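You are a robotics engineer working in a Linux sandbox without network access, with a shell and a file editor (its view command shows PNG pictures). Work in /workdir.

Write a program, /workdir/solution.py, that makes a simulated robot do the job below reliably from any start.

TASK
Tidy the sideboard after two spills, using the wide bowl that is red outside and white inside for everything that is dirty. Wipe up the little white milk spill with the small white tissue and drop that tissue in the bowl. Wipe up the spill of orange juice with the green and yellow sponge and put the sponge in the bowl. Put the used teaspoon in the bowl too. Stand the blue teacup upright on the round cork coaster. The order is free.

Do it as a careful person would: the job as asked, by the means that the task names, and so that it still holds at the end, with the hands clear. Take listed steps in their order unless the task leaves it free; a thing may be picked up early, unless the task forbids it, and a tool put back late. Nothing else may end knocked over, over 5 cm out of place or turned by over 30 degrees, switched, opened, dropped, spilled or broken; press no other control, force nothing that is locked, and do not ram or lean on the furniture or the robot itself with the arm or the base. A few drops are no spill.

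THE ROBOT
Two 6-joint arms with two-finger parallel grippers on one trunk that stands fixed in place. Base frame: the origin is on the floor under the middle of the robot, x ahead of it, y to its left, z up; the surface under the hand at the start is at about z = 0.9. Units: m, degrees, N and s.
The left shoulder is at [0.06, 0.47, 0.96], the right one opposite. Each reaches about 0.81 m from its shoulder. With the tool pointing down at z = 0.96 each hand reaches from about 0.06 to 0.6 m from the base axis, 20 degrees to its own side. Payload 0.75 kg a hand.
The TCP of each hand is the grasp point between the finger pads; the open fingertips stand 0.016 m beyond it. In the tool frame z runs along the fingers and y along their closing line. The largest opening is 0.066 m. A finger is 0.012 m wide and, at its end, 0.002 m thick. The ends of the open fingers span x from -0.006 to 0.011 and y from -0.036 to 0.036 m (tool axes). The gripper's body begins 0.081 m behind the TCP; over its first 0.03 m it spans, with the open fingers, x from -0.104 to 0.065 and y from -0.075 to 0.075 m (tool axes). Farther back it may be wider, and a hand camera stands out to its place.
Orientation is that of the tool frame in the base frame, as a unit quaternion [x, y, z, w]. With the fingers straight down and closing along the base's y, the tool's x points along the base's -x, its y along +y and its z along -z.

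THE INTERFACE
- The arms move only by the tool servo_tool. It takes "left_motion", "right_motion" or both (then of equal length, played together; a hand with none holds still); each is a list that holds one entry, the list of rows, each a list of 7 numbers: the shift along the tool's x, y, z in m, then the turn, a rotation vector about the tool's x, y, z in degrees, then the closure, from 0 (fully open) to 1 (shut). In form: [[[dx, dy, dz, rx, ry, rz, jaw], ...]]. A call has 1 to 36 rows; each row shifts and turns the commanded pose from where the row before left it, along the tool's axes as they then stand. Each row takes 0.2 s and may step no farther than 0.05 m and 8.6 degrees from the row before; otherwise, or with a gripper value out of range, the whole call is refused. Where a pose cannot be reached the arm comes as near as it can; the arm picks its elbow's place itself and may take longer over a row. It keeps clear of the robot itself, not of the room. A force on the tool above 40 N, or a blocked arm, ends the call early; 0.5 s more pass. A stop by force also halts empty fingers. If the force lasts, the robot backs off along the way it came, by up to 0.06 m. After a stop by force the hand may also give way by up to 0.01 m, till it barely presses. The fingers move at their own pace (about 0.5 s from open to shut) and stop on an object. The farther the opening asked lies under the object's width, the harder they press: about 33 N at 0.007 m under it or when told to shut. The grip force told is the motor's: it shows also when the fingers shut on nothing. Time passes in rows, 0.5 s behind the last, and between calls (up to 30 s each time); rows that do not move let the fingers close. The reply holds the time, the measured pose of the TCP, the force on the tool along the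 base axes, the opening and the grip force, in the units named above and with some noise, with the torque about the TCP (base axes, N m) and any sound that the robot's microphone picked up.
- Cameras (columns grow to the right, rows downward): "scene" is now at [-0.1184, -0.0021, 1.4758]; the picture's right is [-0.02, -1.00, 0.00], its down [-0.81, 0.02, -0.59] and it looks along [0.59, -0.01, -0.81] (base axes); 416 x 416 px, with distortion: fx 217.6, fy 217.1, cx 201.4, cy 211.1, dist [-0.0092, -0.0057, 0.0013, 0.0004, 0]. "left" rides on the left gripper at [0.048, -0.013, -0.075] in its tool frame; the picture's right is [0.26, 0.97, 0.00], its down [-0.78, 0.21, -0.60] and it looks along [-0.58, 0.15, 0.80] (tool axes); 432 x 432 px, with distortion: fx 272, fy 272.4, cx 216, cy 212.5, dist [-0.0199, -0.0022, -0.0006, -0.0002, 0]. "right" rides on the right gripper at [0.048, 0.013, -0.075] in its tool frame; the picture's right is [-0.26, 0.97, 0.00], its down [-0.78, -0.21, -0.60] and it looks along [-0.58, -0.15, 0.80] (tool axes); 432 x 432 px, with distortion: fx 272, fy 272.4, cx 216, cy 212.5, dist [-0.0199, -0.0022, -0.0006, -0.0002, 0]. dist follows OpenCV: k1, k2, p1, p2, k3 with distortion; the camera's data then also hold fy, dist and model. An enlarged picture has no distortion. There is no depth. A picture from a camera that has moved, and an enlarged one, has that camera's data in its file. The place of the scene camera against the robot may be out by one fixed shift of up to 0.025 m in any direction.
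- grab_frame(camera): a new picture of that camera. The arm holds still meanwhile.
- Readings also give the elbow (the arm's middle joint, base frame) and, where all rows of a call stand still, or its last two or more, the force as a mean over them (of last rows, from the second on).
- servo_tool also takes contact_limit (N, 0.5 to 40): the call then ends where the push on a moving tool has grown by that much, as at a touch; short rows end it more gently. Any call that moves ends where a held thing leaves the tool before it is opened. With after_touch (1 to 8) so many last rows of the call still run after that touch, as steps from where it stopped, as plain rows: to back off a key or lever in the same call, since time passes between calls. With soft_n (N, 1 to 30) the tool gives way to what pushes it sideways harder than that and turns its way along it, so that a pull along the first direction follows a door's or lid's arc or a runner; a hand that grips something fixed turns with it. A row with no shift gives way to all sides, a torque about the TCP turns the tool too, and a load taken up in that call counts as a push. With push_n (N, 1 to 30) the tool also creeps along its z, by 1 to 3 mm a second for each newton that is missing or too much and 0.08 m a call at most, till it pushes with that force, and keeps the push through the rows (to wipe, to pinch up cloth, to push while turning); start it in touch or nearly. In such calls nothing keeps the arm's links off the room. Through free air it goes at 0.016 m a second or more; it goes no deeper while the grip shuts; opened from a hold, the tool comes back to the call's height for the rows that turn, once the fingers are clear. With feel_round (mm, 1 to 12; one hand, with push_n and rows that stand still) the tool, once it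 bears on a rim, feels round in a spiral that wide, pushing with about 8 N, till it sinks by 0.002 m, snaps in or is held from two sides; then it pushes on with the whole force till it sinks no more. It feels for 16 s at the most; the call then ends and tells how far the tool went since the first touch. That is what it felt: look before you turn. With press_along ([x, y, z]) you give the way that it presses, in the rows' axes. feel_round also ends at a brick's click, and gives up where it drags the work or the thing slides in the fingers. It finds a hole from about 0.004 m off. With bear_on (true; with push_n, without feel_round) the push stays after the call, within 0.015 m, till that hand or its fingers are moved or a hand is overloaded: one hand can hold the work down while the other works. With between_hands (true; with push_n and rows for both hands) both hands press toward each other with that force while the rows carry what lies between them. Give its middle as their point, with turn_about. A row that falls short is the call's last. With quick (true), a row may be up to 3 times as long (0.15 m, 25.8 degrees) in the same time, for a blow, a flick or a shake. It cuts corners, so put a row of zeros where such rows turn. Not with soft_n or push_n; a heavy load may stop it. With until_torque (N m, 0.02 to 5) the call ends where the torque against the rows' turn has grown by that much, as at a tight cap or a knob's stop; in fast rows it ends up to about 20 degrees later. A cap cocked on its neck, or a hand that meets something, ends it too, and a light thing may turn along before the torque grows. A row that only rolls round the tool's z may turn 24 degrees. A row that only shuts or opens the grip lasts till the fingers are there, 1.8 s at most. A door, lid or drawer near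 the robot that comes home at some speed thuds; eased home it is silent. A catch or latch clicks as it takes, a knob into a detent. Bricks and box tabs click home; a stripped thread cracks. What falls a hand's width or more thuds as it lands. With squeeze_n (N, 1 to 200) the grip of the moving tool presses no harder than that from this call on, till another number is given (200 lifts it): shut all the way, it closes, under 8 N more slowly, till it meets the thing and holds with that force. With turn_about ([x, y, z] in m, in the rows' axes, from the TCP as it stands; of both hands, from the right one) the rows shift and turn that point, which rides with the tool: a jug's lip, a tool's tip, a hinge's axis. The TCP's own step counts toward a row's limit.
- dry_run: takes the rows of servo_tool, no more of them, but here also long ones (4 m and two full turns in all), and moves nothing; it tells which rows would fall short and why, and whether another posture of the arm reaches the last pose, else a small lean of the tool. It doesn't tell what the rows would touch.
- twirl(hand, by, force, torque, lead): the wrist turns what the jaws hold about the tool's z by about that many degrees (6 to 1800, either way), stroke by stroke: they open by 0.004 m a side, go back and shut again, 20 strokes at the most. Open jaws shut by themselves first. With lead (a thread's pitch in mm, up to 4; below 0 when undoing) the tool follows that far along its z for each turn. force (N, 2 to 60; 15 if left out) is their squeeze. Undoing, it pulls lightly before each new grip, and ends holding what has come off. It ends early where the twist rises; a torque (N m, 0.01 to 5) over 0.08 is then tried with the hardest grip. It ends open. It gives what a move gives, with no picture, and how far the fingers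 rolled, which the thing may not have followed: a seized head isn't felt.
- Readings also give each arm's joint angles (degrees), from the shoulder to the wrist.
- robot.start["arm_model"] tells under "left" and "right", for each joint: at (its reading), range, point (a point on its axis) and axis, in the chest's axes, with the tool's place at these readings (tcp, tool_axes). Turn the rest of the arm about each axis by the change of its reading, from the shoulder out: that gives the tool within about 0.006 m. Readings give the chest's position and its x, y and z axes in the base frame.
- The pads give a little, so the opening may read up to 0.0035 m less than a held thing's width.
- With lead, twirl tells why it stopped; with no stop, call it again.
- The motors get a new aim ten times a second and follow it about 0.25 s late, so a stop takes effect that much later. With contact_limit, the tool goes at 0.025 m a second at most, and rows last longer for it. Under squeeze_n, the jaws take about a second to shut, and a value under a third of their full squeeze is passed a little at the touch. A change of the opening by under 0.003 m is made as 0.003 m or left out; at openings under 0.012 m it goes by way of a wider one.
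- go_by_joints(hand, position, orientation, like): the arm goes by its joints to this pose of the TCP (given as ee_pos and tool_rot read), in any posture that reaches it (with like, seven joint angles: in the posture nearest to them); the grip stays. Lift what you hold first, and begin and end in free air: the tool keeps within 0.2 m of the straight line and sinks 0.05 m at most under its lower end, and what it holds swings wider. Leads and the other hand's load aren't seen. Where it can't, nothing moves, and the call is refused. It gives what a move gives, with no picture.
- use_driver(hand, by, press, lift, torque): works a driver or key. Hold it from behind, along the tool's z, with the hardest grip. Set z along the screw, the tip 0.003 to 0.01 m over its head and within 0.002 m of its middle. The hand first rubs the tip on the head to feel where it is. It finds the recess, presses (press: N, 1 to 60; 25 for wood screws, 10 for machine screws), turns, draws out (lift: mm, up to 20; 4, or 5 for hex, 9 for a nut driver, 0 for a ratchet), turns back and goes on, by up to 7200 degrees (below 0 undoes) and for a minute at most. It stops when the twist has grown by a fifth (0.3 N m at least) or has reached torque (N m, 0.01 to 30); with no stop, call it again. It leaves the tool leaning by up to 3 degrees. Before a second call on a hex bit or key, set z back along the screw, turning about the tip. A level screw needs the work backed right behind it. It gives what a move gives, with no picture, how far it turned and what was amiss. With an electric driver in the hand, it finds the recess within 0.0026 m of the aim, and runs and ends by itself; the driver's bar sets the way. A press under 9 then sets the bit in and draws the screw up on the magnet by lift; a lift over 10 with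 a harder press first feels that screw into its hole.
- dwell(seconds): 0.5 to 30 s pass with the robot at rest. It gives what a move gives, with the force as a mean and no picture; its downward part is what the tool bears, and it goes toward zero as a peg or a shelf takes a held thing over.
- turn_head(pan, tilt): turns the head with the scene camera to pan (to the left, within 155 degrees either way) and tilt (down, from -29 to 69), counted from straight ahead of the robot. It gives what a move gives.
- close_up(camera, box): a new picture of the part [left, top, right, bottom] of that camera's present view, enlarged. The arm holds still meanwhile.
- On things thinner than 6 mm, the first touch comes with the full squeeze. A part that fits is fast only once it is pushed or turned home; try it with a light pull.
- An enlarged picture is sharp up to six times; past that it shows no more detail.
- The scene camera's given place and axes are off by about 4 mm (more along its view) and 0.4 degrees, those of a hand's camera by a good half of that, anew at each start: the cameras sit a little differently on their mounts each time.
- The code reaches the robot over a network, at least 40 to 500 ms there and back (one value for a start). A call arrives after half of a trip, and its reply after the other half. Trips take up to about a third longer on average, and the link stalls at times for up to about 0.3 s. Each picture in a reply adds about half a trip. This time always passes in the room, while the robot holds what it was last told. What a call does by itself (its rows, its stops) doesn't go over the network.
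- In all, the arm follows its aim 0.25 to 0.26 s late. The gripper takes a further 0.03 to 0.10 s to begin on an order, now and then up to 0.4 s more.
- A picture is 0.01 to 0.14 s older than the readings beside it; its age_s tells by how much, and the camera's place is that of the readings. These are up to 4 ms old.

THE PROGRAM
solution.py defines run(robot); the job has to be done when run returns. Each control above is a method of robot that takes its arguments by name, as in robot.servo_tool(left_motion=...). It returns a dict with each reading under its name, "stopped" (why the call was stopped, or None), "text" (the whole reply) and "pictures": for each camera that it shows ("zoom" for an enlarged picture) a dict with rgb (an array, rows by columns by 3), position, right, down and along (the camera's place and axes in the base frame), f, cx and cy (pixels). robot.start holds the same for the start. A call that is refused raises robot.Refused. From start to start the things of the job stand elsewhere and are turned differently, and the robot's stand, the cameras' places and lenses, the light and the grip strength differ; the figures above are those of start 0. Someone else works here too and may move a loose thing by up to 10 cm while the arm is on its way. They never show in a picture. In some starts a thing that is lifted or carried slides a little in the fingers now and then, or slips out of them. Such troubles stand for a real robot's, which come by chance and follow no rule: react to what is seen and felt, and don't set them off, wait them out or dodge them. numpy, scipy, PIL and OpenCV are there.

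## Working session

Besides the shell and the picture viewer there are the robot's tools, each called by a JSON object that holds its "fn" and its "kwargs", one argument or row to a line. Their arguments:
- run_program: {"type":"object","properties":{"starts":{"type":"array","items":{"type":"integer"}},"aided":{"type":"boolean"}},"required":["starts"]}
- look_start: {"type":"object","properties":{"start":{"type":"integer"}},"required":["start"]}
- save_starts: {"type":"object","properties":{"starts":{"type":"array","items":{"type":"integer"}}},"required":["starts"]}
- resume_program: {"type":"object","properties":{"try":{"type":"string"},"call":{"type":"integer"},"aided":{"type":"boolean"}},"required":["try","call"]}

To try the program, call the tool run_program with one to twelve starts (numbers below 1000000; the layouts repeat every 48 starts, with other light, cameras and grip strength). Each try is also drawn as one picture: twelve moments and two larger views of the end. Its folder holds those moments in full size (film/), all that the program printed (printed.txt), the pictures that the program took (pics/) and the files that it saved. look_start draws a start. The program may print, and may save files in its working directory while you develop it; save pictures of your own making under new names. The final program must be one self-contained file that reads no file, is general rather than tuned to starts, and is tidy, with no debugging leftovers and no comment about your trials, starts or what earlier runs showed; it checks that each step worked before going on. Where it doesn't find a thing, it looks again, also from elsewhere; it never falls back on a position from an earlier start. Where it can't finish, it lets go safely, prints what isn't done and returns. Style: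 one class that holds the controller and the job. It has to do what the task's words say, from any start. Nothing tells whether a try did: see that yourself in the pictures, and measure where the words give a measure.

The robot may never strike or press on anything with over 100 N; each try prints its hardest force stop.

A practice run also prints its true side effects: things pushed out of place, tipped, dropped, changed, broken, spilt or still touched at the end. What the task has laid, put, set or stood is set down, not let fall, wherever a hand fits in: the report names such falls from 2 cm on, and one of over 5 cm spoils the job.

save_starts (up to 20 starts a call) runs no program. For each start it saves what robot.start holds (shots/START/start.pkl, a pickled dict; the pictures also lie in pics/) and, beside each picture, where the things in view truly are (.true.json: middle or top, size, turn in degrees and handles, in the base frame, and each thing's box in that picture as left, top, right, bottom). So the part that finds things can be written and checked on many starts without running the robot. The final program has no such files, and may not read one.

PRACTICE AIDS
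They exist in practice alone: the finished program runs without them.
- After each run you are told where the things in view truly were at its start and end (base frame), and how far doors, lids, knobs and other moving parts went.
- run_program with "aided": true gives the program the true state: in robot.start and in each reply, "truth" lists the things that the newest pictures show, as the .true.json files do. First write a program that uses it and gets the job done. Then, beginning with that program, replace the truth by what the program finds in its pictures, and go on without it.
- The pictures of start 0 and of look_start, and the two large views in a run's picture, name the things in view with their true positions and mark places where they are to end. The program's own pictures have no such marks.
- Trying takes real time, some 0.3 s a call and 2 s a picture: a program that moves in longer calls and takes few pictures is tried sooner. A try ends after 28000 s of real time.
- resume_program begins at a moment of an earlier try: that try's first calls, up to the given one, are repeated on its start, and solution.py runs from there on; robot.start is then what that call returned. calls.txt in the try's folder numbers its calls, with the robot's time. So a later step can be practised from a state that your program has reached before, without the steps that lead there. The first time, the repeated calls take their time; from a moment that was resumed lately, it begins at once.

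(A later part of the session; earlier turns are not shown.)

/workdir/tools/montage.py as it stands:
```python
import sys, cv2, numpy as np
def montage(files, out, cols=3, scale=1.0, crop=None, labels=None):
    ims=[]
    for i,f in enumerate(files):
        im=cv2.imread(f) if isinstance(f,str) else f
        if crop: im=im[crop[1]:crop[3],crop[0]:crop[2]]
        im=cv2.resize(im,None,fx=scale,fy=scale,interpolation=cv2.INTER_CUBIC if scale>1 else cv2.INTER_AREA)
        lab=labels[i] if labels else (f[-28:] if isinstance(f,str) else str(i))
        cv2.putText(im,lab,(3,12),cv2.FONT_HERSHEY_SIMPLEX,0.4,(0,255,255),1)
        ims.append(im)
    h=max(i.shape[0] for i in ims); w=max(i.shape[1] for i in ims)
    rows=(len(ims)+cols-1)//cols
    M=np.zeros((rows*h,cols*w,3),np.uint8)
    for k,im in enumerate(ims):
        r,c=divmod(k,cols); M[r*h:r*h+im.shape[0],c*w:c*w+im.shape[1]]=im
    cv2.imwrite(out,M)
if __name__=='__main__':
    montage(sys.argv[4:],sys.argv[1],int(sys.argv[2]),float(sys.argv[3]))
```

```bash
cd /workdir; cat src/f_job.py; cat exp/dev.py; cat build.sh
```

```text
    # ------------------------------------------------------------------ taking and putting

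    def grasp_strain(self, side, poses, opening, ignore, load=None):
        """The strain at each pose and on the way down to it, with a small price on leaning."""
        return (np.maximum(self.strain(side, poses, opening, load, ignore),
                           self.strain(side, self.shifted(poses, 0.045 * UP), opening, load, ignore))
                + 4 * (poses[:, 4:] ** 2).sum(1))

    def hover(self, side, pose, height):
        """A place over the pose, drawn back toward the shoulder as far as the reach needs."""
        back = -self.toward(self.bearing(side, pose))
        ways = np.array([self.shifted(pose, height * UP + k * back) for k in (0, 0.02, 0.04, 0.07)])
        return ways[(self.strain(side, ways, SPAN / 2, self.load[side]) + np.arange(4)).argmin()]

    @staticmethod
    def easiest(name, options):
        """Of the ways to handle a thing, the one whose stages strain least."""
        best = min(options, key=lambda option: sum(option.costs) + max(option.costs))
        if max(best.costs) > TOO_TIGHT:
            raise RuntimeError("the %s is out of reach" % name)
        return best

    def reach_for(self, name, plan):
        """Goes just over a thing by the grasp that plan gives, and plans anew if the thing has moved."""
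        before = NOWHERE
        for _ in range(4):
            self.locate(name)
            grasp = self.easiest(name, plan())
            self.use(grasp.side, SPAN)
            self.travel(grasp.side, self.hover(grasp.side, grasp.pose, 0.11))
            self.survey()
            self.note_shapes(self.compare(grasp.side), {name} & set(SHAPES))
            grasp = self.easiest(name, plan())
            self.handled.add(name)
            self.use(grasp.side, grasp.opening)
            self.travel(grasp.side, self.shifted(grasp.pose, 0.05 * UP), (name,))
            if self.in_place(name, self.hand_view(grasp.side)) or self.apart(self.things[name], before) < 0.01:
                return grasp
            before = self.things[name]
            self.lift(grasp.side, 0.06)
            self.overview()
        raise RuntimeError("the %s doesn't stay in place" % name)

    def load_of(self, name, pose, balls):
        """A thing taken at this pose; the balls cover it, in the base frame."""
        balls = np.array(balls, float)
        balls[:, :3] = self.frame(pose).inv().apply(balls[:, :3] - pose[:3])
        return SimpleNamespace(name=name, balls=balls, pose=pose)

    def take(self, side, name, squeeze, balls):
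        """Shuts the jaws on a thing and lifts it."""
        self.grip(side, 1.0, squeeze_n=squeeze)
        self.grip(side, 1.0)
        if not self.holds(side):
            raise RuntimeError("the jaws shut beside the %s" % name)
        self.load[side] = self.load_of(name, self.pose(side), balls)
        self.binned.discard(name)
        del self.things[name]
        self.lift(side, 0.05)

    def unload(self, side):
        """Notes that the hand is empty, and whether its load has gone into the bowl."""
        load, self.load[side] = self.load[side], None
        if load and self.apart(self.pose(side), self.things["bowl"]) < 0.075:
            self.binned.add(load.name)

    def let_go(self, side, opening, back=0.0):
        """Opens the jaws, draws them back along the fingers and leaves upward."""
        self.unload(side)
        self.grip(side, 1 - opening / SPAN, squeeze_n=200)
        if back:
            self.lead[side][2] = 0.008
            self.line(side, self.shifted(self.pose(side), self.frame(self.pose(side)).apply(-back * UP)), 0.008)
        self.lift(side, 0.09)

    def bowl_moved(self, side):
        """Looks at the bowl again, and tells how far it is from where it was."""
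        before = self.things["bowl"]
        self.survey()
        if "bowl" not in self.seen:
            self.note_shapes(self.hand_view(side), ["bowl"])
        return self.apart(self.things["bowl"], before)

    def into_bowl(self, side, plan, height, opening):
        """Carries the load to the pose in the bowl that plan gives, wherever the bowl is by then."""
        for _ in range(4):
            pose, cost = plan()
            if cost > TOO_TIGHT:
                raise RuntimeError("the bowl is out of reach")
            self.travel(side, self.hover(side, pose, height))
            if self.bowl_moved(side) < 0.008:
                self.line(side, self.shifted(pose, 0.5 * height * UP))
                self.descend(side, pose)
                if self.bowl_moved(side) < 0.02:
                    self.let_go(side, opening, 0.025)
                    return
                self.lift(side, height)
        raise RuntimeError("the bowl doesn't stay in place")

    # ------------------------------------------------------------------ the spoon

    def spoon_into_bowl(self, side, end, lean):
        """The best pose to lay the spoon head down in the bowl; end is 1 with its head forward."""
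        headings, rolls, slopes = self.grid(range(0, 360, 15), range(-45, 46, 15), (28, 20, 10, 0))
        back = end * (SPOON_GRIP + 0.06 * np.sin(slopes))[:, None] * self.toward(headings)
        heights = TABLE + 0.082 - 0.015 * slopes / slopes.max()
        poses = np.c_[self.things["bowl"][:2] - back[:, :2], heights, headings, rolls, lean - end * slopes]
        cost = self.grasp_strain(side, poses, 0.02, ()) + 25 * (slopes.max() - slopes) + 15 * rolls ** 2
        return poses[cost.argmin()], cost.min()

    def spoon_grasps(self):
        """The jaws take the handle where it widens; if they stand askew, they turn it straight as they shut."""
        yaw = self.things["spoon"][2]
        x, y = self.things["spoon"][:2] - SPOON_GRIP * self.toward(yaw)[:2]
        skews, rolls = self.grid(range(-54, 55, 9), (0, -12, 12))
        for side, end, lean in product(SHOULDER, (1, -1), np.arange(-20, 51, 10) * DEG):
            angles = np.c_[yaw + (end < 0) * np.pi + skews, rolls, np.full_like(skews, lean)]
            poses = self.placing([0.0025, 0, FINGERTIP], [x, y, TABLE + 0.008 * abs(np.sin(lean))], angles)
            poses[:, 2] += 0.025 * np.abs(rolls)
            cost = self.grasp_strain(side, poses, 0.05, ("spoon",)) + 25 * skews ** 2 + 300 * rolls ** 2
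            best = cost.argmin()
            yield SimpleNamespace(side=side, end=end, opening=0.042 + 0.02 * abs(skews[best]), pose=poses[best],
                                  costs=[cost[best], self.spoon_into_bowl(side, end, lean)[1]])

    def clear_spoon(self):
        self.locate("bowl")
        grasp = self.reach_for("spoon", self.spoon_grasps)
        side, along = grasp.side, self.toward(grasp.pose[3])
        self.touch(side, grasp.pose)
        middle = np.r_[self.pose(side)[:2], TABLE + 0.008] + grasp.end * SPOON_GRIP * along
        self.take(side, "spoon", 200, [[*middle + k * along, 0.014] for k in (-0.06, -0.03, 0.03, 0.06)])
        self.into_bowl(side, lambda: self.spoon_into_bowl(side, grasp.end, grasp.pose[5]), 0.11, 0.022)

    # ------------------------------------------------------------------ wiping

    def lanes(self, points, heading, pitch, run_out):
        """The corners of a zigzag over the points, with its strokes along the heading."""
        axes = np.array([self.toward(heading)[:2], self.toward(heading + np.pi / 2)[:2]])
        low, high = (points @ axes.T).min(0), (points @ axes.T).max(0)
        count = int((high[1] - low[1]) / pitch) + 1
        offsets = (low[1] + high[1]) / 2 + pitch * (np.arange(count) - (count - 1) / 2)
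        ends = [low[0] - run_out, high[0] + run_out]
        return np.array([[end, offset] for k, offset in enumerate(offsets) for end in ends[::(-1) ** k]]) @ axes

    def strokes(self, side, points, pad, angles, load, ignore, pitch, run_out):
        """The easiest zigzag of the pad, a point of the tool, over the points; and its strain."""
        best = None
        for heading in self.bearing(side, points.mean(0)) + np.array([90, 0, 45, 135]) * DEG:
            corners = self.lanes(points, heading, pitch, run_out)
            poses = np.array([self.placing(pad, np.r_[corner, TABLE], angles) for corner in corners])
            cost = self.grasp_strain(side, poses.reshape(-1, 6), 0.005, ignore, load).reshape(len(corners), -1).max(0)
            cost += 40 * angles[:, 1] ** 2
            if best is None or cost.min() < best[1] - 2:
                best = poses[:, cost.argmin()], cost.min()
        return best

    def residue(self, name):
        """The places near a spill where the head camera still sees its colour."""
        spill, view = self.spills[name], self.scene
        rgb = cv2.GaussianBlur(self.chart(view, view.rgb, TABLE), (0, 0), 0.8)
        ground = cv2.medianBlur(np.uint8(np.clip(rgb, 0, 255)), 81).astype(np.float32)
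        tint = spill.colour - ground
        share = ((rgb - ground) * tint).sum(2) / ((tint ** 2).sum(2) + 1)
        off = np.linalg.norm(rgb - ground - share[..., None] * tint, axis=2) / (np.linalg.norm(tint, axis=2) + 1)
        points = self.places((share > 0.5) & (off < 0.25) & self.open_table(view) & ~spill.glare)
        return points[np.linalg.norm(points - spill.middle, axis=1) < 0.08]

    def wipe(self, side, name, plan, touch):
        """Wipes a spill with what the hand holds, harder each round, until none of it is left.

        With touch the strokes keep to the height where the hand felt the top; else to the planned one.
        """
        points = self.spills[name].points
        for depth in (0.002, 0.005, 0.008, 0.008):
            poses, cost = plan(points)
            if cost > TOO_TIGHT:
                raise RuntimeError("the %s is out of reach" % name)
            self.travel(side, self.shifted(poses[0], 0.05 * UP))
            self.descend(side, poses[0], feel=0.012 * touch)
            poses[:, 2] = (self.pose(side)[2] if touch else poses[0, 2] + 0.002) - depth
            try:
                for pose in [*poses[1:], *poses[-2::-1]]:
                    self.line(side, pose, 0.01)
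                    self.settle(side, pose, (0, 0, 1 - touch), 1)
            except RuntimeError:
                if not self.load[side]:
                    raise
            self.lift(side, 0.06)
            self.step_aside(side, self.spills[name].middle)
            self.survey()
            points = self.residue(name)
            if len(points) * CELL ** 2 < 2e-5:
                self.wiped.add(name)
                return
        raise RuntimeError("some %s is left" % name)

    def step_aside(self, side, place):
        """Moves the hand low and not far, to where the head camera sees the place."""
        now = self.pose(side)
        poses = np.array([self.shifted(now, far * self.toward(way) + rise * UP) for far, way, rise
                          in product((0.13, 0.17), np.arange(0, 360, 20) * DEG, (0, 0.04, 0.09))])
        centres, radii = self.balls(side, poses, 0.01, self.load[side])
        sight = self.camera_pose(self.scene)[0] - np.r_[place, TABLE]
        aside = np.linalg.norm(np.cross(centres - np.r_[place, TABLE], sight / np.linalg.norm(sight)), axis=2)
        cost = (self.strain(side, poses, 0.01, self.load[side], margin=0.03) + 60 * (poses[:, 2] - now[2])
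                + 1000 * np.maximum(0.085 - (aside - radii).min(1), 0)
                + 600 * np.maximum(self.front + 0.09 - poses[:, 0], 0))
        self.travel(side, poses[cost.argmin()])

    # ------------------------------------------------------------------ the tissue and the milk

    def tissue_strokes(self, side, points):
        middle = points.mean(0)
        headings = self.bearing(side, middle) + np.arange(-105, 106, 15) * DEG
        angles = self.leaning_out(side, middle, headings, np.arange(0, 56, 5) * DEG)
        return self.strokes(side, points, [0, 0, FINGERTIP + 0.002], angles, None, ("tissue",), 0.016, 0.02)

    def tissue_into_bowl(self, side):
        bowl = np.r_[self.things["bowl"][:2], TABLE + 0.075]
        angles = self.leaning_out(side, bowl, np.arange(0, 360, 20) * DEG, np.arange(0, 61, 5) * DEG)
        poses = self.placing([0, 0, FINGERTIP + 0.01], bowl, angles)
        cost = self.grasp_strain(side, poses, 0.04, ()) + np.abs(self.wrap(poses[:, 3] - self.bearing(side, bowl)))
        return poses[cost.argmin()], cost.min()

    def tissue_grasps(self):
        angles = self.grid(range(0, 360, 15), [0], range(0, 46, 5)).T
        poses = self.placing([0, 0, FINGERTIP], np.r_[self.things["tissue"][:2], TABLE], angles)
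        poses[:, 2] += 0.007 * np.sin(poses[:, 5])
        for side in SHOULDER:
            cost = (self.grasp_strain(side, poses, 0.05, ("tissue",))
                    + np.abs(self.wrap(poses[:, 3] - self.bearing(side, poses))))
            costs = [cost.min(), self.tissue_into_bowl(side)[1]]
            if "milk" not in self.wiped:
                costs.append(self.tissue_strokes(side, self.spills["milk"].points)[1])
            yield SimpleNamespace(side=side, opening=0.05, pose=poses[cost.argmin()], costs=costs)

    def clear_milk(self):
        self.locate("bowl", "milk")
        grasp = self.reach_for("tissue", self.tissue_grasps)
        side = grasp.side
        self.touch(side, grasp.pose)
        self.line(side, self.shifted(self.pose(side), -0.012 * UP))
        self.take(side, "tissue", 200, [[*self.things["tissue"][:2], TABLE - 0.01, 0.04]])
        if "milk" not in self.wiped:
            self.wipe(side, "milk", lambda points: self.tissue_strokes(side, points), touch=True)
        self.into_bowl(side, lambda: self.tissue_into_bowl(side), 0.1, 0.05)

    # ------------------------------------------------------------------ the sponge and the juice

    def sponge_balls(self):
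        return [[*self.things["sponge"][:2], TABLE + 0.016, 0.045]]

    def sponge_strokes(self, side, points, load, end):
        """The sponge dips at its free end, so that it meets the top before the fingers do."""
        angles = self.grid(range(0, 360, 15), [0], [load.pose[5] / DEG - 15 * end]).T
        pad = load.balls[0, :3] + self.frame(load.pose).inv().apply(-0.0125 * UP)
        return self.strokes(side, points, pad, angles, load, ("sponge",), 0.035, 0.015)

    def sponge_into_bowl(self, side, load, end):
        headings, rolls, dips = self.grid(range(0, 360, 15), range(-45, 46, 15), range(-30, 46, 15))
        angles = np.c_[headings, rolls, load.pose[5] - end * dips]
        poses = self.placing(load.balls[0, :3], np.r_[self.things["bowl"][:2], TABLE + 0.064], angles)
        poses = np.concatenate([self.shifted(poses, rise * UP) for rise in (0, 0.008, 0.016)])
        cost = (self.grasp_strain(side, poses, 0.05, ()) + np.tile(20 * ((dips - 15 * DEG) ** 2 + rolls ** 2), 3)
                + np.repeat([0, 4, 12], len(dips)))
        return poses[cost.argmin()], cost.min()

    def corner_grasp(self, side, end, lean, long, short):
        """The sponge is as wide as the jaws, so they slide over a corner and pinch that."""
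        x, y, yaw = self.things["sponge"]
        long, short = long * self.toward(yaw), short * self.toward(yaw + np.pi / 2)
        out = (long + short) / np.sqrt(2)
        corner = np.array([x, y, TABLE + 0.007 + 0.007 * np.sin(lean)]) + 0.048 * long + 0.0325 * short
        pose = np.r_[corner - 0.003 * out + FINGERTIP * np.cos(lean) * UP,
                     np.arctan2(out[1], out[0]) + (end > 0) * np.pi, 0, lean]
        inside = self.shifted(pose, -0.031 * out)
        wet = min((np.linalg.norm(spill.points - pose[:2], axis=1).min()
                   for name, spill in self.spills.items() if name not in self.wiped), default=1)
        cost = (self.grasp_strain(side, np.array([pose, inside]), SPAN, ("sponge",)).max() + 20 * lean + 2 * (end < 0)
                + 150 * max(0.05 - wet, 0) + 300 * max(self.front + 0.04 - pose[0], 0))
        return SimpleNamespace(side=side, end=end, opening=SPAN, pose=pose, inside=inside, costs=[cost])

    def sponge_grasps(self):
        for side, end, lean in product(SHOULDER, (1, -1), np.arange(0, 41, 10) * DEG):
            corners = (self.corner_grasp(side, end, lean, *corner) for corner in product((1, -1), repeat=2))
            grasp = min(corners, key=lambda option: option.costs)
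            if grasp.costs[0] < TOO_TIGHT:
                load = self.load_of("sponge", grasp.inside, self.sponge_balls())
                grasp.costs.append(self.sponge_into_bowl(side, load, end)[1])
                if "juice" not in self.wiped:
                    grasp.costs.append(self.sponge_strokes(side, self.spills["juice"].points, load, end)[1])
            yield grasp

    def clear_juice(self):
        self.locate("bowl", "juice")
        grasp = self.reach_for("sponge", self.sponge_grasps)
        side = grasp.side
        self.touch(side, self.shifted(grasp.pose, -0.007 * UP))
        self.line(side, self.shifted(grasp.pose, 0.035 * UP))
        self.descend(side, grasp.pose)
        self.line(side, grasp.inside, 0.006)
        self.settle(side, grasp.inside)
        self.take(side, "sponge", 200, self.sponge_balls())
        load = self.load[side]
        if "juice" not in self.wiped:
            self.wipe(side, "juice", lambda points: self.sponge_strokes(side, points, load, grasp.end), touch=False)
        self.into_bowl(side, lambda: self.sponge_into_bowl(side, load, grasp.end), 0.09, SPAN)

    # ------------------------------------------------------------------ the cup

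    def rim_poses(self, grip, place, ignore, load=None):
        """Poses that pinch the rim of a cup at this place, all round it, and the strain of each.

        A grip is the arm, the side of the tool that the cup is on (1 is left), and the lean.
        """
        side, hand, lean = grip
        points = place + 0.05 * UP - hand * 0.04 * self.toward(COMPASS + np.pi / 2)
        poses = np.c_[points, COMPASS, np.tile([hand * 8 * DEG, lean], (len(COMPASS), 1))]
        turned = np.abs(self.wrap(COMPASS - self.bearing(side, place)))
        return poses, self.grasp_strain(side, poses, 0.04, ignore, load) + 10 * lean ** 2 + turned

    def cup_balls(self, place, turn=0.0):
        handles = [[*place + 0.045 * UP + 0.057 * self.toward(handle + turn), 0.014] for handle in self.handles]
        return np.array([[*place + 0.035 * UP, 0.04], *handles])

    def cup_crowding(self, place, turn):
        balls = self.cup_balls(place, turn)
        gaps = np.array(list(self.gaps(balls[:, :3], balls[:, 3], ("cup", "handle", "coaster"))))
        return (np.maximum(0.015 - gaps[:, 1:], 0) / 0.003).max(initial=0) ** 2

    def cup_place(self):
        return np.r_[self.things["cup"][:2], TABLE + 0.006 * self.on_coaster(self.things["cup"])]

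    def cup_grasps(self):
        """The grasps that bring the cup to the coaster, or to a free spot for the other arm."""
        grips = list(product(SHOULDER, (1, -1), np.arange(0, 51, 10) * DEG))
        coaster, away = np.r_[self.things["coaster"][:2], TABLE + 0.006], ("cup", "handle", "coaster")
        picks = {grip: self.rim_poses(grip, self.cup_place(), ("cup", "coaster")) for grip in grips}
        puts = {grip: self.rim_poses(grip, coaster, away)[1] for grip in grips}
        crowding = circulant([self.cup_crowding(coaster, turn) for turn in COMPASS])

        def way(grip, onward, relay=None, rest=()):
            poses, costs = picks[grip]
            best = (costs + onward).argmin()
            return SimpleNamespace(side=grip[0], grip=grip, opening=0.04, pose=poses[best], relay=relay,
                                   costs=[costs[best], onward[best], *rest])

        ways = [way(grip, (crowding + puts[grip][:, None]).min(0)) for grip in grips]
        firsts = [grip for grip in grips if picks[grip][1].min() < TOO_TIGHT]
        seconds = [grip for grip in grips if puts[grip].min() < TOO_TIGHT]
        if seconds and min(sum(direct.costs) for direct in ways) > RELAY_PRICE:
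            for x, y in product(np.arange(self.front + 0.09, self.back - 0.09, 0.04), np.arange(-0.2, 0.21, 0.04)):
                spot = np.array([x, y, TABLE])
                if min(gap.min() for gap in self.gaps(spot + [[0, 0, 0.01], [0, 0, 0.055]], 0.045, away[:2])) > 0.02:
                    there = {grip: self.rim_poses(grip, spot, away)[1].min() for grip in set(firsts + seconds)}
                    rest = min(([there[grip], puts[grip].min(), RELAY_PRICE] for grip in seconds), key=sum)
                    ways += [way(grip, np.full(len(COMPASS), there[grip]), spot, rest) for grip in firsts]
        return ways

    def move_cup(self):
        """Takes the cup by its rim and stands it on the coaster, or on the way to it."""
        self.locate("coaster")
        grasp = self.reach_for("cup", self.cup_grasps)
        side = grasp.side
        self.descend(side, grasp.pose)
        self.take(side, "cup", 25, self.cup_balls(self.cup_place()))
        for _ in range(4):
            place = np.r_[self.things["coaster"][:2], TABLE + 0.006] if grasp.relay is None else grasp.relay
            poses, cost = self.rim_poses(grasp.grip, place, ("coaster",))
            cost += [self.cup_crowding(place, heading - grasp.pose[3]) for heading in COMPASS]
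            if cost.min() > 1.5 * TOO_TIGHT:
                raise RuntimeError("the coaster is out of reach")
            self.travel(side, self.shifted(poses[cost.argmin()], 0.04 * UP), ("coaster",))
            self.survey()
            if grasp.relay is not None or self.on_coaster(place, 0.008):
                break
            self.step_aside(side, self.things["coaster"][:2])
            self.survey()
        self.descend(side, poses[cost.argmin()], feel=0.02)
        self.things["cup"], self.handles = place * [1, 1, 0], []
        self.let_go(side, 0.04)

    # ------------------------------------------------------------------ the job

    def finished(self, name):
        """Whether the last overview shows this thing's part of the job as done."""
        if name == "cup":
            return name in self.seen and self.on_coaster(self.things[name], 0.015)
        if name == "sponge":
            if "juice" not in self.wiped:
                return False
            colours = self.scene.masks["green"] | self.scene.masks["yellow"]
            points = self.places(self.chart(self.scene, colours, SHAPES["bowl"][1]) > 0.5)
            return (np.linalg.norm(points - self.things["bowl"][:2], axis=1) < 0.086).sum() * CELL ** 2 > 0.002
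        return name in self.binned and name not in self.seen and (name == "spoon" or "milk" in self.wiped)

    def recover(self):
        """Sets down what a hand still holds, where it was taken if it gets there, and lifts the hands clear."""
        for side in SHOULDER:
            load = self.load[side]
            if load:
                with suppress(RuntimeError):
                    self.lift(side, 0.04)
                    self.travel(side, self.shifted(load.pose, 0.05 * UP), ("coaster",))
            if self.load[side]:
                self.descend(side, self.shifted(self.pose(side), (load.pose[2] - self.pose(side)[2]) * UP), feel=0.01)
            if self.pose(side)[2] < TABLE + 0.13:
                self.let_go(side, max(SPAN * (1 - self.jaw[side]), 0.04))

    def attempt(self, name, step):
        """Tries a step, gets out of any trouble that it runs into, and looks at what came of it."""
        self.troubles[name] = "it didn't end as it should"
        for actions in ([step, self.recover, self.recover], [self.overview, self.recover]):
            for action in actions:
                try:
                    action()
                    break
                except (RuntimeError, self.robot.Refused) as trouble:
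                    self.troubles[name] = trouble

    def run(self):
        steps = {"spoon": self.clear_spoon, "tissue": self.clear_milk, "sponge": self.clear_juice, "cup": self.move_cup}
        self.attempt("survey", self.prepare)
        for _, name, _ in product(range(3), steps, range(3)):
            if not self.finished(name):
                self.attempt(name, steps[name])
        for name in {"milk", "juice"} - self.wiped:
            print("Not done: the %s is not wiped up." % name)
        for name in steps:
            if not self.finished(name):
                print("Not done: the %s is not in its place, as %s." % (name, self.troubles.get(name, "it was moved")))


def run(robot):
    SideboardJob(robot).run()


# ---- development tracing (not part of the final program)
import pickle, time, traceback, functools
np.set_printoptions(suppress=True, linewidth=200, precision=3)
LOG = open('log.txt', 'w'); DUMP = []; CALLS = open('moves.txt', 'w')
def say(*a): print(*a, file=LOG, flush=True)
def _fmt(x):
    if isinstance(x, np.ndarray):
        if x.shape == (6,): return '[%.3f %.3f %.3f h%.0f r%.0f l%.0f]' % (*x[:3], *np.degrees(x[3:]))
        return str(x) if x.size < 8 else 'arr%s' % (x.shape,)
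    if isinstance(x, SimpleNamespace): return '{%s}' % ' '.join('%s=%s' % (k, _fmt(v)) for k, v in vars(x).items() if k not in ('distance', 'glare', 'rgb', 'masks', 'hidden', 'lens', 'axes', 'basis', 'pivot'))
    if isinstance(x, (tuple, list)): return '(%s)' % ', '.join(map(_fmt, x))
    if isinstance(x, float): return '%.3f' % x
    return '' if callable(x) else str(x)
def _trace(name):
    f = getattr(SideboardJob, name)
    @functools.wraps(f)
    def g(self, *a, **k):
        t = time.process_time()
        try: r = f(self, *a, **k)
        except Exception as e:
            if not getattr(e, 'told', 0): say('%6.1f #%d !! %s: %r' % (self.state['time'], self.n, name, e)); e.told = 1
            raise
        side = a[0] if a and isinstance(a[0], str) and a[0] in SHOULDER else None
        tail = ' @%s g%.4f F%s' % (_fmt(self.pose(side)), self.state[side + '_opening'], np.round(self.state[side + '_wrist_force'])) if side and name in MOVES else ''
        if name in ('survey', 'overview'): tail = ' '.join('%s%s' % (n, self.things[n][:3 if n in ('spoon', 'sponge') else 2].round(3)) for n in sorted(self.seen) if n in self.things and (n in SHAPES) == (name == 'survey')) + (' H%s' % np.degrees(self.handles).round() if name == 'survey' else '') + ' ' + ' '.join('%s%s%.0f' % (n, s.middle, s.area * 1e4) for n, s in self.spills.items() if n not in self.wiped and name == 'overview')
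        if name == 'compare': r0 = None; tail = 'scene %s arm %s n%d' % ((self.errors['scene'] * [57, 57, 57, 1e3, 1e3, 1e3]).round(1), np.degrees(self.errors[side][:6]).round(1), len(self.sightings))
        if name == 'touch': tail += ' level %.4f' % self.level[side]
        if name == 'agreement': tail = ' %s n%d' % (a[0], self.dbg)
        if name == 'map_room': tail = 'front %.3f jugs %s' % (self.front, self.jugs)
        say('%6.1f #%d %s %s -> %s%s%s' % (self.state['time'], self.n, name, '' if name in ('map_room', 'agreement') else ' '.join(_fmt(x) for x in a), '' if r is None or name == 'compare' else _fmt(r), tail, ' cpu%.1f' % (time.process_time() - t) if time.process_time() - t > 3 else ''))
        return r
    setattr(SideboardJob, name, g)
MOVES = 'touch travel descend take let_go lift step_aside line'.split()
for _n in MOVES + 'survey overview compare map_room agreement reach_for into_bowl residue clear_spoon clear_milk clear_juice move_cup recover'.split(): _trace(_n)
_call = SideboardJob.call; SideboardJob.n = 0
def _c(self, control, **k):
    r = _call(self, control, **k); self.n += 1
    for s in SHOULDER:
        if s + '_motion' in k: print(self.n, '%.1f' % self.state['time'], s[0], 'rows', len(k[s + '_motion'][0]), _fmt(self.pose(s)), 'lead', (self.lead[s] * [1e3, 1e3, 1e3, 57, 57, 57]).round(0), 'F', np.round(self.state[s + '_wrist_force']), 'g%.4f' % self.state[s + '_opening'], file=CALLS, flush=True)
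    if r.get('stopped'): say('   stop:', r['stopped'], '|', [l for l in r['text'].split('\n') if 'stopped' in l])
    odd = [l for l in r['text'].split('\n') if any(w in l for w in ('sound', 'heard', 'short', 'thud'))]
    if odd: say('   text:', odd)
    return r
SideboardJob.call = _c
_view = SideboardJob.view_of
def _v(self, picture, camera):
    p = dict(picture); p['rgb'] = cv2.imencode('.png', p['rgb'])[1]
    DUMP.append(dict(n=self.n, pic=p, cam=camera, state={k: v for k, v in self.state.items() if k not in ('pictures', 'text', 'arm_model')}, errors=dict(self.errors), things=dict(self.things), wiped=set(self.wiped), binned=set(self.binned), handles=list(self.handles), room=(self.front, self.jugs), load={s: l and l.name for s, l in self.load.items()}, whites=dict(self.whites), level=dict(self.level)))
    return _view(self, picture, camera)
SideboardJob.view_of = _v
def run(robot):
    job = SideboardJob(robot); t = time.process_time()
    try: job.run()
    except BaseException: say(traceback.format_exc()); raise
    finally: pickle.dump(DUMP, open('views.pkl', 'wb')); say('done', [n for n in ('spoon', 'tissue', 'sponge', 'cup') if job.finished(n)], sorted(job.wiped), 'cpu %.0f' % (time.process_time() - t))
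#!/bin/sh
cd /workdir; cat src/a_head.py src/b_arm.py src/c_vision.py src/d_things.py src/e_look.py src/f_job.py > clean.py
if [ "$1" = final ]; then cp clean.py solution.py; else cat clean.py exp/dev.py $1 > solution.py; fi
python -m py_compile solution.py && (python -m pyflakes clean.py 2>/dev/null; wc -l clean.py)
```

```bash
cd /workdir; for s in 54 84 73 118 80 51 60 67; do echo == $s; grep -E '!!|stop:|text:|^done|residue|agreement|touch' runs/025_start$s/log.txt | cut -c1-220; done
```

```text
== 54
  81.9 #76 agreement  -> 1.056 spoon n64
  89.3 #84 touch left [0.540 0.355 0.919 h-22 r0 l30] ->  @[0.541 0.354 0.920 h-22 r-0 l30] g0.0420 F[-5.  1. -1.] level -0.0026
 128.9 #118 agreement  -> 1.000 tissue n24
 136.6 #127 touch right [0.412 0.009 0.917 h30 r0 l30] ->  @[0.412 0.009 0.918 h30 r0 l30] g0.0501 F[ -7. -11.   1.] level -0.0018
 175.9 #155 residue milk -> []
 223.0 #185 agreement  -> 1.000 sponge n18
 229.6 #192 touch left [0.299 0.402 0.916 h313 r0 l0] ->  @[0.298 0.402 0.917 h-47 r-0 l-0] g0.0661 F[-3.  0. -1.] level -0.0030
 271.4 #225 residue juice -> []
 304.9 #253 agreement  -> 1.000 cup n17
done ['spoon', 'tissue', 'sponge', 'cup'] ['juice', 'milk'] cpu 28
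== 84
  87.7 #76 agreement  -> 0.863 spoon n60
  96.4 #85 touch left [0.582 0.160 0.919 h-10 r0 l40] ->  @[0.583 0.160 0.920 h-10 r-0 l40] g0.0420 F[-4.  4. -0.] level 0.0050
 139.2 #119 agreement  -> 1.000 tissue n24
 146.8 #127 touch right [0.415 -0.286 0.916 h30 r0 l0] ->  @[0.414 -0.287 0.917 h30 r-0 l-0] g0.0499 F[-7. -4. -2.] level -0.0012
 188.2 #156 residue milk -> []
 226.1 #185 agreement  -> 1.000 sponge n18
 232.8 #192 touch left [0.343 0.081 0.917 h310 r0 l10] ->  @[0.344 0.082 0.918 h-50 r-0 l10] g0.0658 F[-4.  5.  4.] level 0.0027
 280.0 #225 residue juice -> []
 317.0 #254 agreement  -> 0.875 cup n24
done ['spoon', 'tissue', 'sponge', 'cup'] ['juice', 'milk'] cpu 28
== 73
  94.7 #76 agreement  -> 1.000 spoon n36
 103.7 #85 touch left [0.535 0.536 0.917 h138 r0 l-10] ->  @[0.532 0.536 0.918 h138 r1 l-9] g0.0422 F[-16.  -4.  -1.] level 0.0018
 107.0 #87 !! take: RuntimeError('the jaws shut beside the spoon')
 132.0 #102 agreement  -> 1.298 spoon n51
 141.4 #111 touch left [0.470 0.542 0.917 h146 r0 l-20] ->  @[0.469 0.542 0.918 h146 r0 l-20] g0.0422 F[-12.  -3.  -2.] level 0.0055
 186.1 #142 agreement  -> 1.000 tissue n24
 196.4 #152 touch right [0.410 0.013 0.917 h60 r0 l25] ->  @[0.410 0.012 0.918 h60 r0 l25] g0.0502 F[-10. -13.   0.] level 0.0023
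 239.2 #180 residue milk -> []
 294.2 #209 agreement  -> 1.000 sponge n19
 301.8 #216 touch left [0.390 0.374 0.916 h223 r0 l0] ->  @[0.390 0.373 0.917 h-137 r-0 l0] g0.0657 F[-1. -1.  4.] level 0.0044
 348.2 #246 residue juice -> []
 388.8 #274 agreement  -> 0.950 cup n20
done ['spoon', 'tissue', 'sponge', 'cup'] ['juice', 'milk'] cpu 33
== 118
  92.2 #76 agreement  -> 1.200 spoon n62
 102.0 #86 touch left [0.554 0.067 0.924 h10 r-12 l40] ->  @[0.555 0.069 0.925 h10 r-12 l40] g0.0607 F[-10.  13.   1.] level 0.0015
 105.4 #88 !! take: RuntimeError('the jaws shut beside the spoon')
 129.2 #103 agreement  -> 0.785 spoon n64
 138.2 #112 touch left [0.556 0.061 0.924 h10 r-12 l40] ->  @[0.556 0.063 0.925 h10 r-12 l40] g0.0607 F[-7.  7.  4.] level 0.0017
 141.6 #114 !! take: RuntimeError('the jaws shut beside the spoon')
 165.9 #129 agreement  -> 0.966 spoon n64
 174.8 #138 touch left [0.562 0.064 0.924 h8 r-12 l40] ->  @[0.563 0.066 0.925 h8 r-12 l40] g0.0607 F[-9. 14.  2.] level 0.0016
 178.2 #140 !! take: RuntimeError('the jaws shut beside the spoon')
 201.1 #155 agreement  -> 1.000 tissue n24
 209.5 #163 touch right [0.410 -0.286 0.917 h30 r0 l5] ->  @[0.410 -0.286 0.918 h30 r-0 l5] g0.0499 F[-2. -2. -1.] level 0.0010
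 254.3 #192 residue milk -> []
 295.0 #221 agreement  -> 1.000 sponge n18
 302.2 #228 touch left [0.261 0.069 0.917 h339 r0 l10] ->  @[0.261 0.070 0.918 h-20 r-0 l10] g0.0660 F[-4.  6.  5.] level 0.0022
 337.9 #254 residue juice -> []
 377.8 #282 agreement  -> 1.000 cup n19
 430.2 #318 agreement  -> 0.867 spoon n64
 438.2 #326 touch left [0.567 0.073 0.924 h6 r-12 l40] ->  @[0.567 0.073 0.925 h6 r-12 l40] g0.0605 F[-15.  14.   1.] level 0.0018
 441.6 #328 !! take: RuntimeError('the jaws shut beside the spoon')
 467.8 #343 agreement  -> 0.600 spoon n75
 491.8 #357 agreement  -> 0.696 spoon n75
 501.6 #367 touch left [0.583 0.078 0.919 h-4 r0 l40] ->  @[0.584 0.077 0.920 h-4 r0 l40] g0.0610 F[-8.  9.  1.] level 0.0034
done ['spoon', 'tissue', 'sponge', 'cup'] ['juice', 'milk'] cpu 55
== 80
  83.5 #76 agreement  -> 1.390 spoon n74
  91.5 #85 touch left [0.630 0.267 0.919 h-74 r0 l40] ->  @[0.631 0.267 0.920 h-73 r-1 l40] g0.0545 F[-14.   3.  -0.] level 0.0027
 134.2 #118 agreement  -> 1.000 tissue n24
 142.1 #127 touch right [0.453 -0.087 0.917 h45 r0 l15] ->  @[0.452 -0.089 0.918 h45 r0 l15] g0.0499 F[-11. -11.   1.] level 0.0005
 179.2 #155 residue milk -> []
 217.8 #184 agreement  -> 1.000 sponge n19
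 225.0 #192 touch left [0.468 0.277 0.916 h232 r0 l0] ->  @[0.465 0.277 0.917 h-128 r-1 l-0] g0.0660 F[-15.   7.  -2.] level 0.0016
 266.1 #221 residue juice -> []
 305.5 #250 agreement  -> 1.000 cup n17
 349.4 #285 agreement  -> 1.000 cup n17
 394.5 #322 agreement  -> 0.938 cup n16
 438.9 #358 agreement  -> 1.000 cup n16
 487.3 #393 agreement  -> 0.944 cup n18
done ['spoon', 'tissue', 'sponge', 'cup'] ['juice', 'milk'] cpu 64
== 51
 105.1 #76 agreement  -> 1.291 spoon n66
 116.1 #86 touch left [0.471 0.258 0.917 h262 r0 l-20] ->  @[0.469 0.259 0.918 h-98 r-0 l-20] g0.0420 F[-17.  11.  -3.] level 0.0015
 166.1 #120 agreement  -> 1.000 tissue n24
 174.9 #128 touch right [0.415 -0.081 0.917 h45 r0 l10] ->  @[0.414 -0.081 0.918 h45 r0 l10] g0.0499 F[-10. -11.  -0.] level -0.0034
 217.1 #156 residue milk -> []
 258.1 #184 agreement  -> 1.000 sponge n18
 266.4 #191 touch left [0.274 0.309 0.916 h307 r0 l0] ->  @[0.273 0.311 0.917 h-52 r-0 l-1] g0.0661 F[-0. -1. -3.] level 0.0003
 314.4 #224 residue juice -> []
 361.4 #254 agreement  -> 1.000 cup n18
 414.2 #289 agreement  -> 0.905 cup n21
done ['spoon', 'tissue', 'sponge', 'cup'] ['juice', 'milk'] cpu 39
== 60
 103.4 #76 agreement  -> 0.070 spoon n82
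 127.3 #90 agreement  -> 1.000 spoon n29
 136.8 #98 touch left [0.520 0.341 0.916 h86 r0 l0] ->  @[0.521 0.341 0.917 h86 r-0 l-0] g0.0416 F[-6.  1.  0.] level 0.0024
 187.0 #130 agreement  -> 1.000 tissue n24
 195.3 #137 touch right [0.413 -0.128 0.916 h45 r0 l0] ->  @[0.414 -0.128 0.917 h45 r-0 l0] g0.0500 F[-2. -2.  4.] level 0.0036
 238.5 #165 residue milk -> []
 283.2 #193 agreement  -> 1.000 sponge n19
 293.7 #202 touch left [0.306 0.255 0.916 h315 r0 l0] ->  @[0.304 0.256 0.917 h-45 r-0 l-1] g0.0656 F[-5.  2. -2.] level 0.0022
 340.1 #233 residue juice -> []
 399.8 #264 agreement  -> 1.000 cup n24
done ['spoon', 'tissue', 'sponge', 'cup'] ['juice', 'milk'] cpu 35
== 67
  90.1 #77 agreement  -> 0.947 spoon n70
  98.5 #86 touch left [0.551 0.361 0.916 h-154 r0 l0] ->  @[0.550 0.361 0.917 h-154 r-0 l-0] g0.0421 F[-14.   5.  -0.] level 0.0074
 144.8 #120 agreement  -> 1.000 tissue n22
 152.4 #128 touch right [0.406 -0.127 0.916 h45 r0 l0] ->  @[0.405 -0.127 0.917 h45 r0 l0] g0.0500 F[-8. -8.  3.] level 0.0019
 191.1 #157 residue milk -> []
 231.1 #185 agreement  -> 1.000 sponge n18
 238.7 #193 touch left [0.418 0.266 0.916 h229 r0 l0] ->  @[0.415 0.267 0.917 h-131 r-0 l0] g0.0659 F[-12.   5.  -4.] level 0.0059
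 284.3 #227 residue juice -> []
 325.1 #256 agreement  -> 1.000 cup n24
done ['spoon', 'tissue', 'sponge', 'cup'] ['juice', 'milk'] cpu 30
```

```bash
cd /workdir; sed -n '/#227/,$p' runs/025_start67/log.txt | cut -c1-250 | head -30; awk '$1>=227 && $1<=248' runs/025_start67/moves.txt; cat runs/025_start67/printed.txt; cat tools/off.py tools/show.py
```

```text
 284.3 #227 survey  -> bowl[0.34  0.048] coaster[0.551 0.122] cup[ 0.267 -0.168] H[-85.] 
 284.3 #227 residue juice -> []
 291.9 #228 travel left [0.335 0.044 1.068 h75 r0 l-15] ->  @[0.334 0.048 1.069 h75 r0 l-15] g0.0097 F[-11.  15. -10.]
 291.9 #231 survey  -> bowl[0.34  0.047] cup[ 0.267 -0.168] H[-85.] 
 294.2 #232 line left [0.346 0.027 1.023 h75 r0 l-15] ->  @[0.347 0.028 1.027 h75 r-0 l-15] g0.0097 F[ 4. -4.  6.]
 295.6 #233 line left [0.346 0.027 0.990 h75 r0 l-15] 0.010 ->  @[0.347 0.028 0.993 h75 r-0 l-15] g0.0097 F[ 4. -4.  6.]
 298.9 #237 descend left [0.346 0.027 0.978 h75 r0 l-15] ->  @[0.346 0.027 0.978 h75 r-0 l-15] g0.0097 F[ 3. -3.  7.]
 298.9 #240 survey  -> bowl[0.34  0.047] cup[ 0.267 -0.168] H[-85.] 
 303.0 #242 line left [0.346 0.033 0.998 h75 r1 l-15] 0.008 ->  @[0.343 0.032 0.994 h75 r2 l-14] g0.0659 F[-7.  7. -6.]
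 305.4 #243 lift left 0.090 ->  @[0.323 0.061 1.077 h75 r3 l-13] g0.0659 F[ 14. -18.   6.]
 305.4 #243 let_go left 0.066 0.025 ->  @[0.323 0.061 1.077 h75 r3 l-13] g0.0659 F[ 14. -18.   6.]
 305.4 #243 into_bowl left  0.090 0.066 -> 
 305.4 #243 clear_juice  ->  cpu4.7
 310.0 #244 travel left [0.170 0.660 1.160 h60 r0 l0] ->  @[0.170 0.661 1.151 h60 r-1 l-2] g0.0659 F[ 1.  0. -5.]
 310.0 #247 survey  -> bowl[0.34  0.048] coaster[0.55  0.122] cup[ 0.267 -0.168] H[-85.] 
 310.0 #247 overview  ->  
 318.0 #248 travel left [0.272 -0.096 1.060 h330 r-8 l40] ->  @[0.271 -0.093 1.059 h-30 r-7 l40] g0.0659 F[-4. 20. -8.]
 318.0 #251 survey  -> coaster[0.55  0.121] cup[ 0.266 -0.168] H[-85.] 
 320.0 #253 compare left -> scene [  0.1   0.1  -0.   -8.9 -10.7   0.5] arm [-0.4  0.1  0.9  2.2  1.9 -3.2] n32
 324.0 #254 travel left [0.226 -0.168 1.000 h270 r8 l40] (cup) ->  @[0.226 -0.165 0.999 h-90 r8 l39] g0.0400 F[-6. 22. -5.]
 325.1 #256 agreement  -> 1.000 cup n24
 325.1 #256 reach_for cup  -> {side=left grip=(left, 1, 0.698) opening=0.040 pose=[0.226 -0.168 0.950 h270 r8 l40] relay=None costs=(9.763, 7.501)}
 327.7 #258 line left [0.226 -0.168 0.962 h270 r8 l40] 0.010 ->  @[0.226 -0.172 0.965 h-90 r8 l40] g0.0400 F[ 1. -6.  6.]
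 329.3 #260 descend left [0.226 -0.168 0.950 h270 r8 l40] ->  @[0.226 -0.168 0.950 h-90 r8 l40] g0.0400 F[ 3. -7.  4.]
 334.9 #263 lift left 0.050 ->  @[0.223 -0.151 0.977 h-90 r8 l38] g0.0065 F[  8. -24.  -2.]
 334.9 #263 take left cup 25 arr(2, 4) ->  @[0.223 -0.151 0.977 h-90 r8 l38] g0.0065 F[  8. -24.  -2.]
 340.0 #264 travel left [0.516 0.101 0.996 h300 r8 l40] (coaster) ->  @[0.516 0.101 0.992 h-60 r7 l39] g0.0065 F[ 8. -6.  2.]
 340.0 #267 survey  -> bowl[0.34  0.048] H[-85.] 
 341.8 #268 line left [0.516 0.101 0.978 h300 r8 l40] 0.010 ->  @[0.516 0.100 0.982 h-60 r8 l40] g0.0065 F[ 2. -2.  4.]
 348.4 #276 descend left [0.516 0.101 0.956 h300 r8 l40] ->  @[0.515 0.101 0.954 h-60 r8 l40] g0.0065 F[-4.  4. -1.]
228 291.9 l rows 30 [0.334 0.048 1.069 h75 r0 l-15] lead [0. 0. 0. 0. 0. 0.] F [-11.  15. -10.] g0.0097
232 294.2 l rows 4 [0.347 0.028 1.027 h75 r-0 l-15] lead [0. 0. 0. 0. 0. 0.] F [ 4. -4.  6.] g0.0097
233 295.6 l rows 4 [0.347 0.028 0.993 h75 r-0 l-15] lead [0. 0. 0. 0. 0. 0.] F [ 4. -4.  6.] g0.0097
234 296.4 l rows 1 [0.348 0.027 0.990 h75 r-0 l-15] lead [-1. -0.  0.  0.  0. -0.] F [ 4. -4.  6.] g0.0097
235 297.3 l rows 1 [0.347 0.028 0.984 h75 r-0 l-15] lead [-1. -0.  0.  0.  0. -0.] F [0. 1. 3.] g0.0097
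236 298.1 l rows 1 [0.346 0.027 0.981 h75 r-0 l-15] lead [-2. -1.  0.  0.  0. -0.] F [ 2. -4.  5.] g0.0097
237 298.9 l rows 1 [0.346 0.027 0.978 h75 r-0 l-15] lead [-2. -1.  0.  0.  0. -0.] F [ 3. -3.  7.] g0.0097
241 301.6 l rows 4 [0.345 0.027 0.974 h75 r1 l-15] lead [-2. -1. -6.  0.  0. -0.] F [-11.  15.  -4.] g0.0659
242 303.0 l rows 4 [0.343 0.032 0.994 h75 r2 l-14] lead [-2. -1.  8.  0.  0. -0.] F [-7.  7. -6.] g0.0659
243 305.4 l rows 9 [0.323 0.061 1.077 h75 r3 l-13] lead [-2. -1.  5.  0.  0. -0.] F [ 14. -18.   6.] g0.0659
244 310.0 l rows 19 [0.170 0.661 1.151 h60 r-1 l-2] lead [0. 0. 0. 0. 0. 0.] F [ 1.  0. -5.] g0.0659
248 318.0 l rows 27 [0.271 -0.093 1.059 h-30 r-7 l40] lead [0. 0. 0. 0. 0. 0.] F [-4. 20. -8.] g0.0659
"""offline replay helpers"""
import pickle, sys, glob, importlib.util, numpy as np, cv2
from types import SimpleNamespace
sys.path.insert(0, '/workdir/tools')
from montage import montage
np.set_printoptions(suppress=True, linewidth=200, precision=3)
spec = importlib.util.spec_from_file_location('clean', '/workdir/clean.py'); M = importlib.util.module_from_spec(spec); spec.loader.exec_module(M)
def load(run): return pickle.load(open(glob.glob('/workdir/runs/%s/views.pkl' % run)[0], 'rb'))
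def job_of(d, job=None):
    if job is None: job = M.SideboardJob(SimpleNamespace(start=d['state']))
    job.state = dict(d['state']); job.errors = dict(d['errors']); job.things = dict(d['things']); job.whites = dict(d.get('whites', {})); job.wiped = set(d.get('wiped', ())); job.handles = list(d.get('handles', ())); job.level = dict(d.get('level', dict(left=0., right=0.)))
    return job
def view_of(job, d):
    p = dict(d['pic']); p['rgb'] = cv2.imdecode(p['rgb'], 1)
    return job.view_of(p, d['cam'])
def bgr(x): return np.ascontiguousarray(np.uint8(np.clip(x, 0, 255))[..., ::-1])
def truth(d): return {t['name']: t for t in d['state'].get('truth', [])} if isinstance(d['state'].get('truth'), list) else d['state'].get('truth')
TN = {'bowl': 'noodle bowl', 'cup': 'teacup', 'coaster': 'coaster', 'sponge': 'sponge', 'spoon': 'teaspoon', 'tissue': 'small tissue'}
def true_spot(T, n):
    t = T.get(TN[n])
    if t is None: return None
    c = np.array((t.get('centre') or t.get('top'))[:2]); yaw = np.radians(t.get('yaw', 0))
    if n == 'cup': c = c - 0.013 * np.array([np.cos(yaw), np.sin(yaw)])
    return np.r_[c, yaw]
"""show.py run n1 n2 ... : montage of the stored views nearest to these call numbers (s prefix: scene crop round x,y)"""
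import sys; sys.path.insert(0,'/workdir/tools')
from off import *
def crop(run,n,at=None,size=300):
    D=load(run); d=min(D,key=lambda d:abs(d['n']-n)); job=job_of(d); v=view_of(job,d); im=bgr(v.rgb)
    if d['cam']=='scene' and at is not None:
        u=job.project(v,[*at,0.94])[0].astype(int); x=int(np.clip(u[0]-size//2,0,im.shape[1]-size)); y=int(np.clip(u[1]-size//2,0,im.shape[0]-size)); im=im[y:y+size,x:x+size]
    im=cv2.resize(im,(400,400),interpolation=cv2.INTER_CUBIC); cv2.putText(im,'%s #%d %s'%(run[-8:],d['n'],d['cam']),(4,14),0,.45,(0,255,255),1)
    return im
def sheet(ims,cols=3):
    ims=ims+[0*ims[0]]*(-len(ims)%cols); cv2.imwrite('/tmp/v.png',np.vstack([np.hstack(ims[i:i+cols]) for i in range(0,len(ims),cols)]))
```

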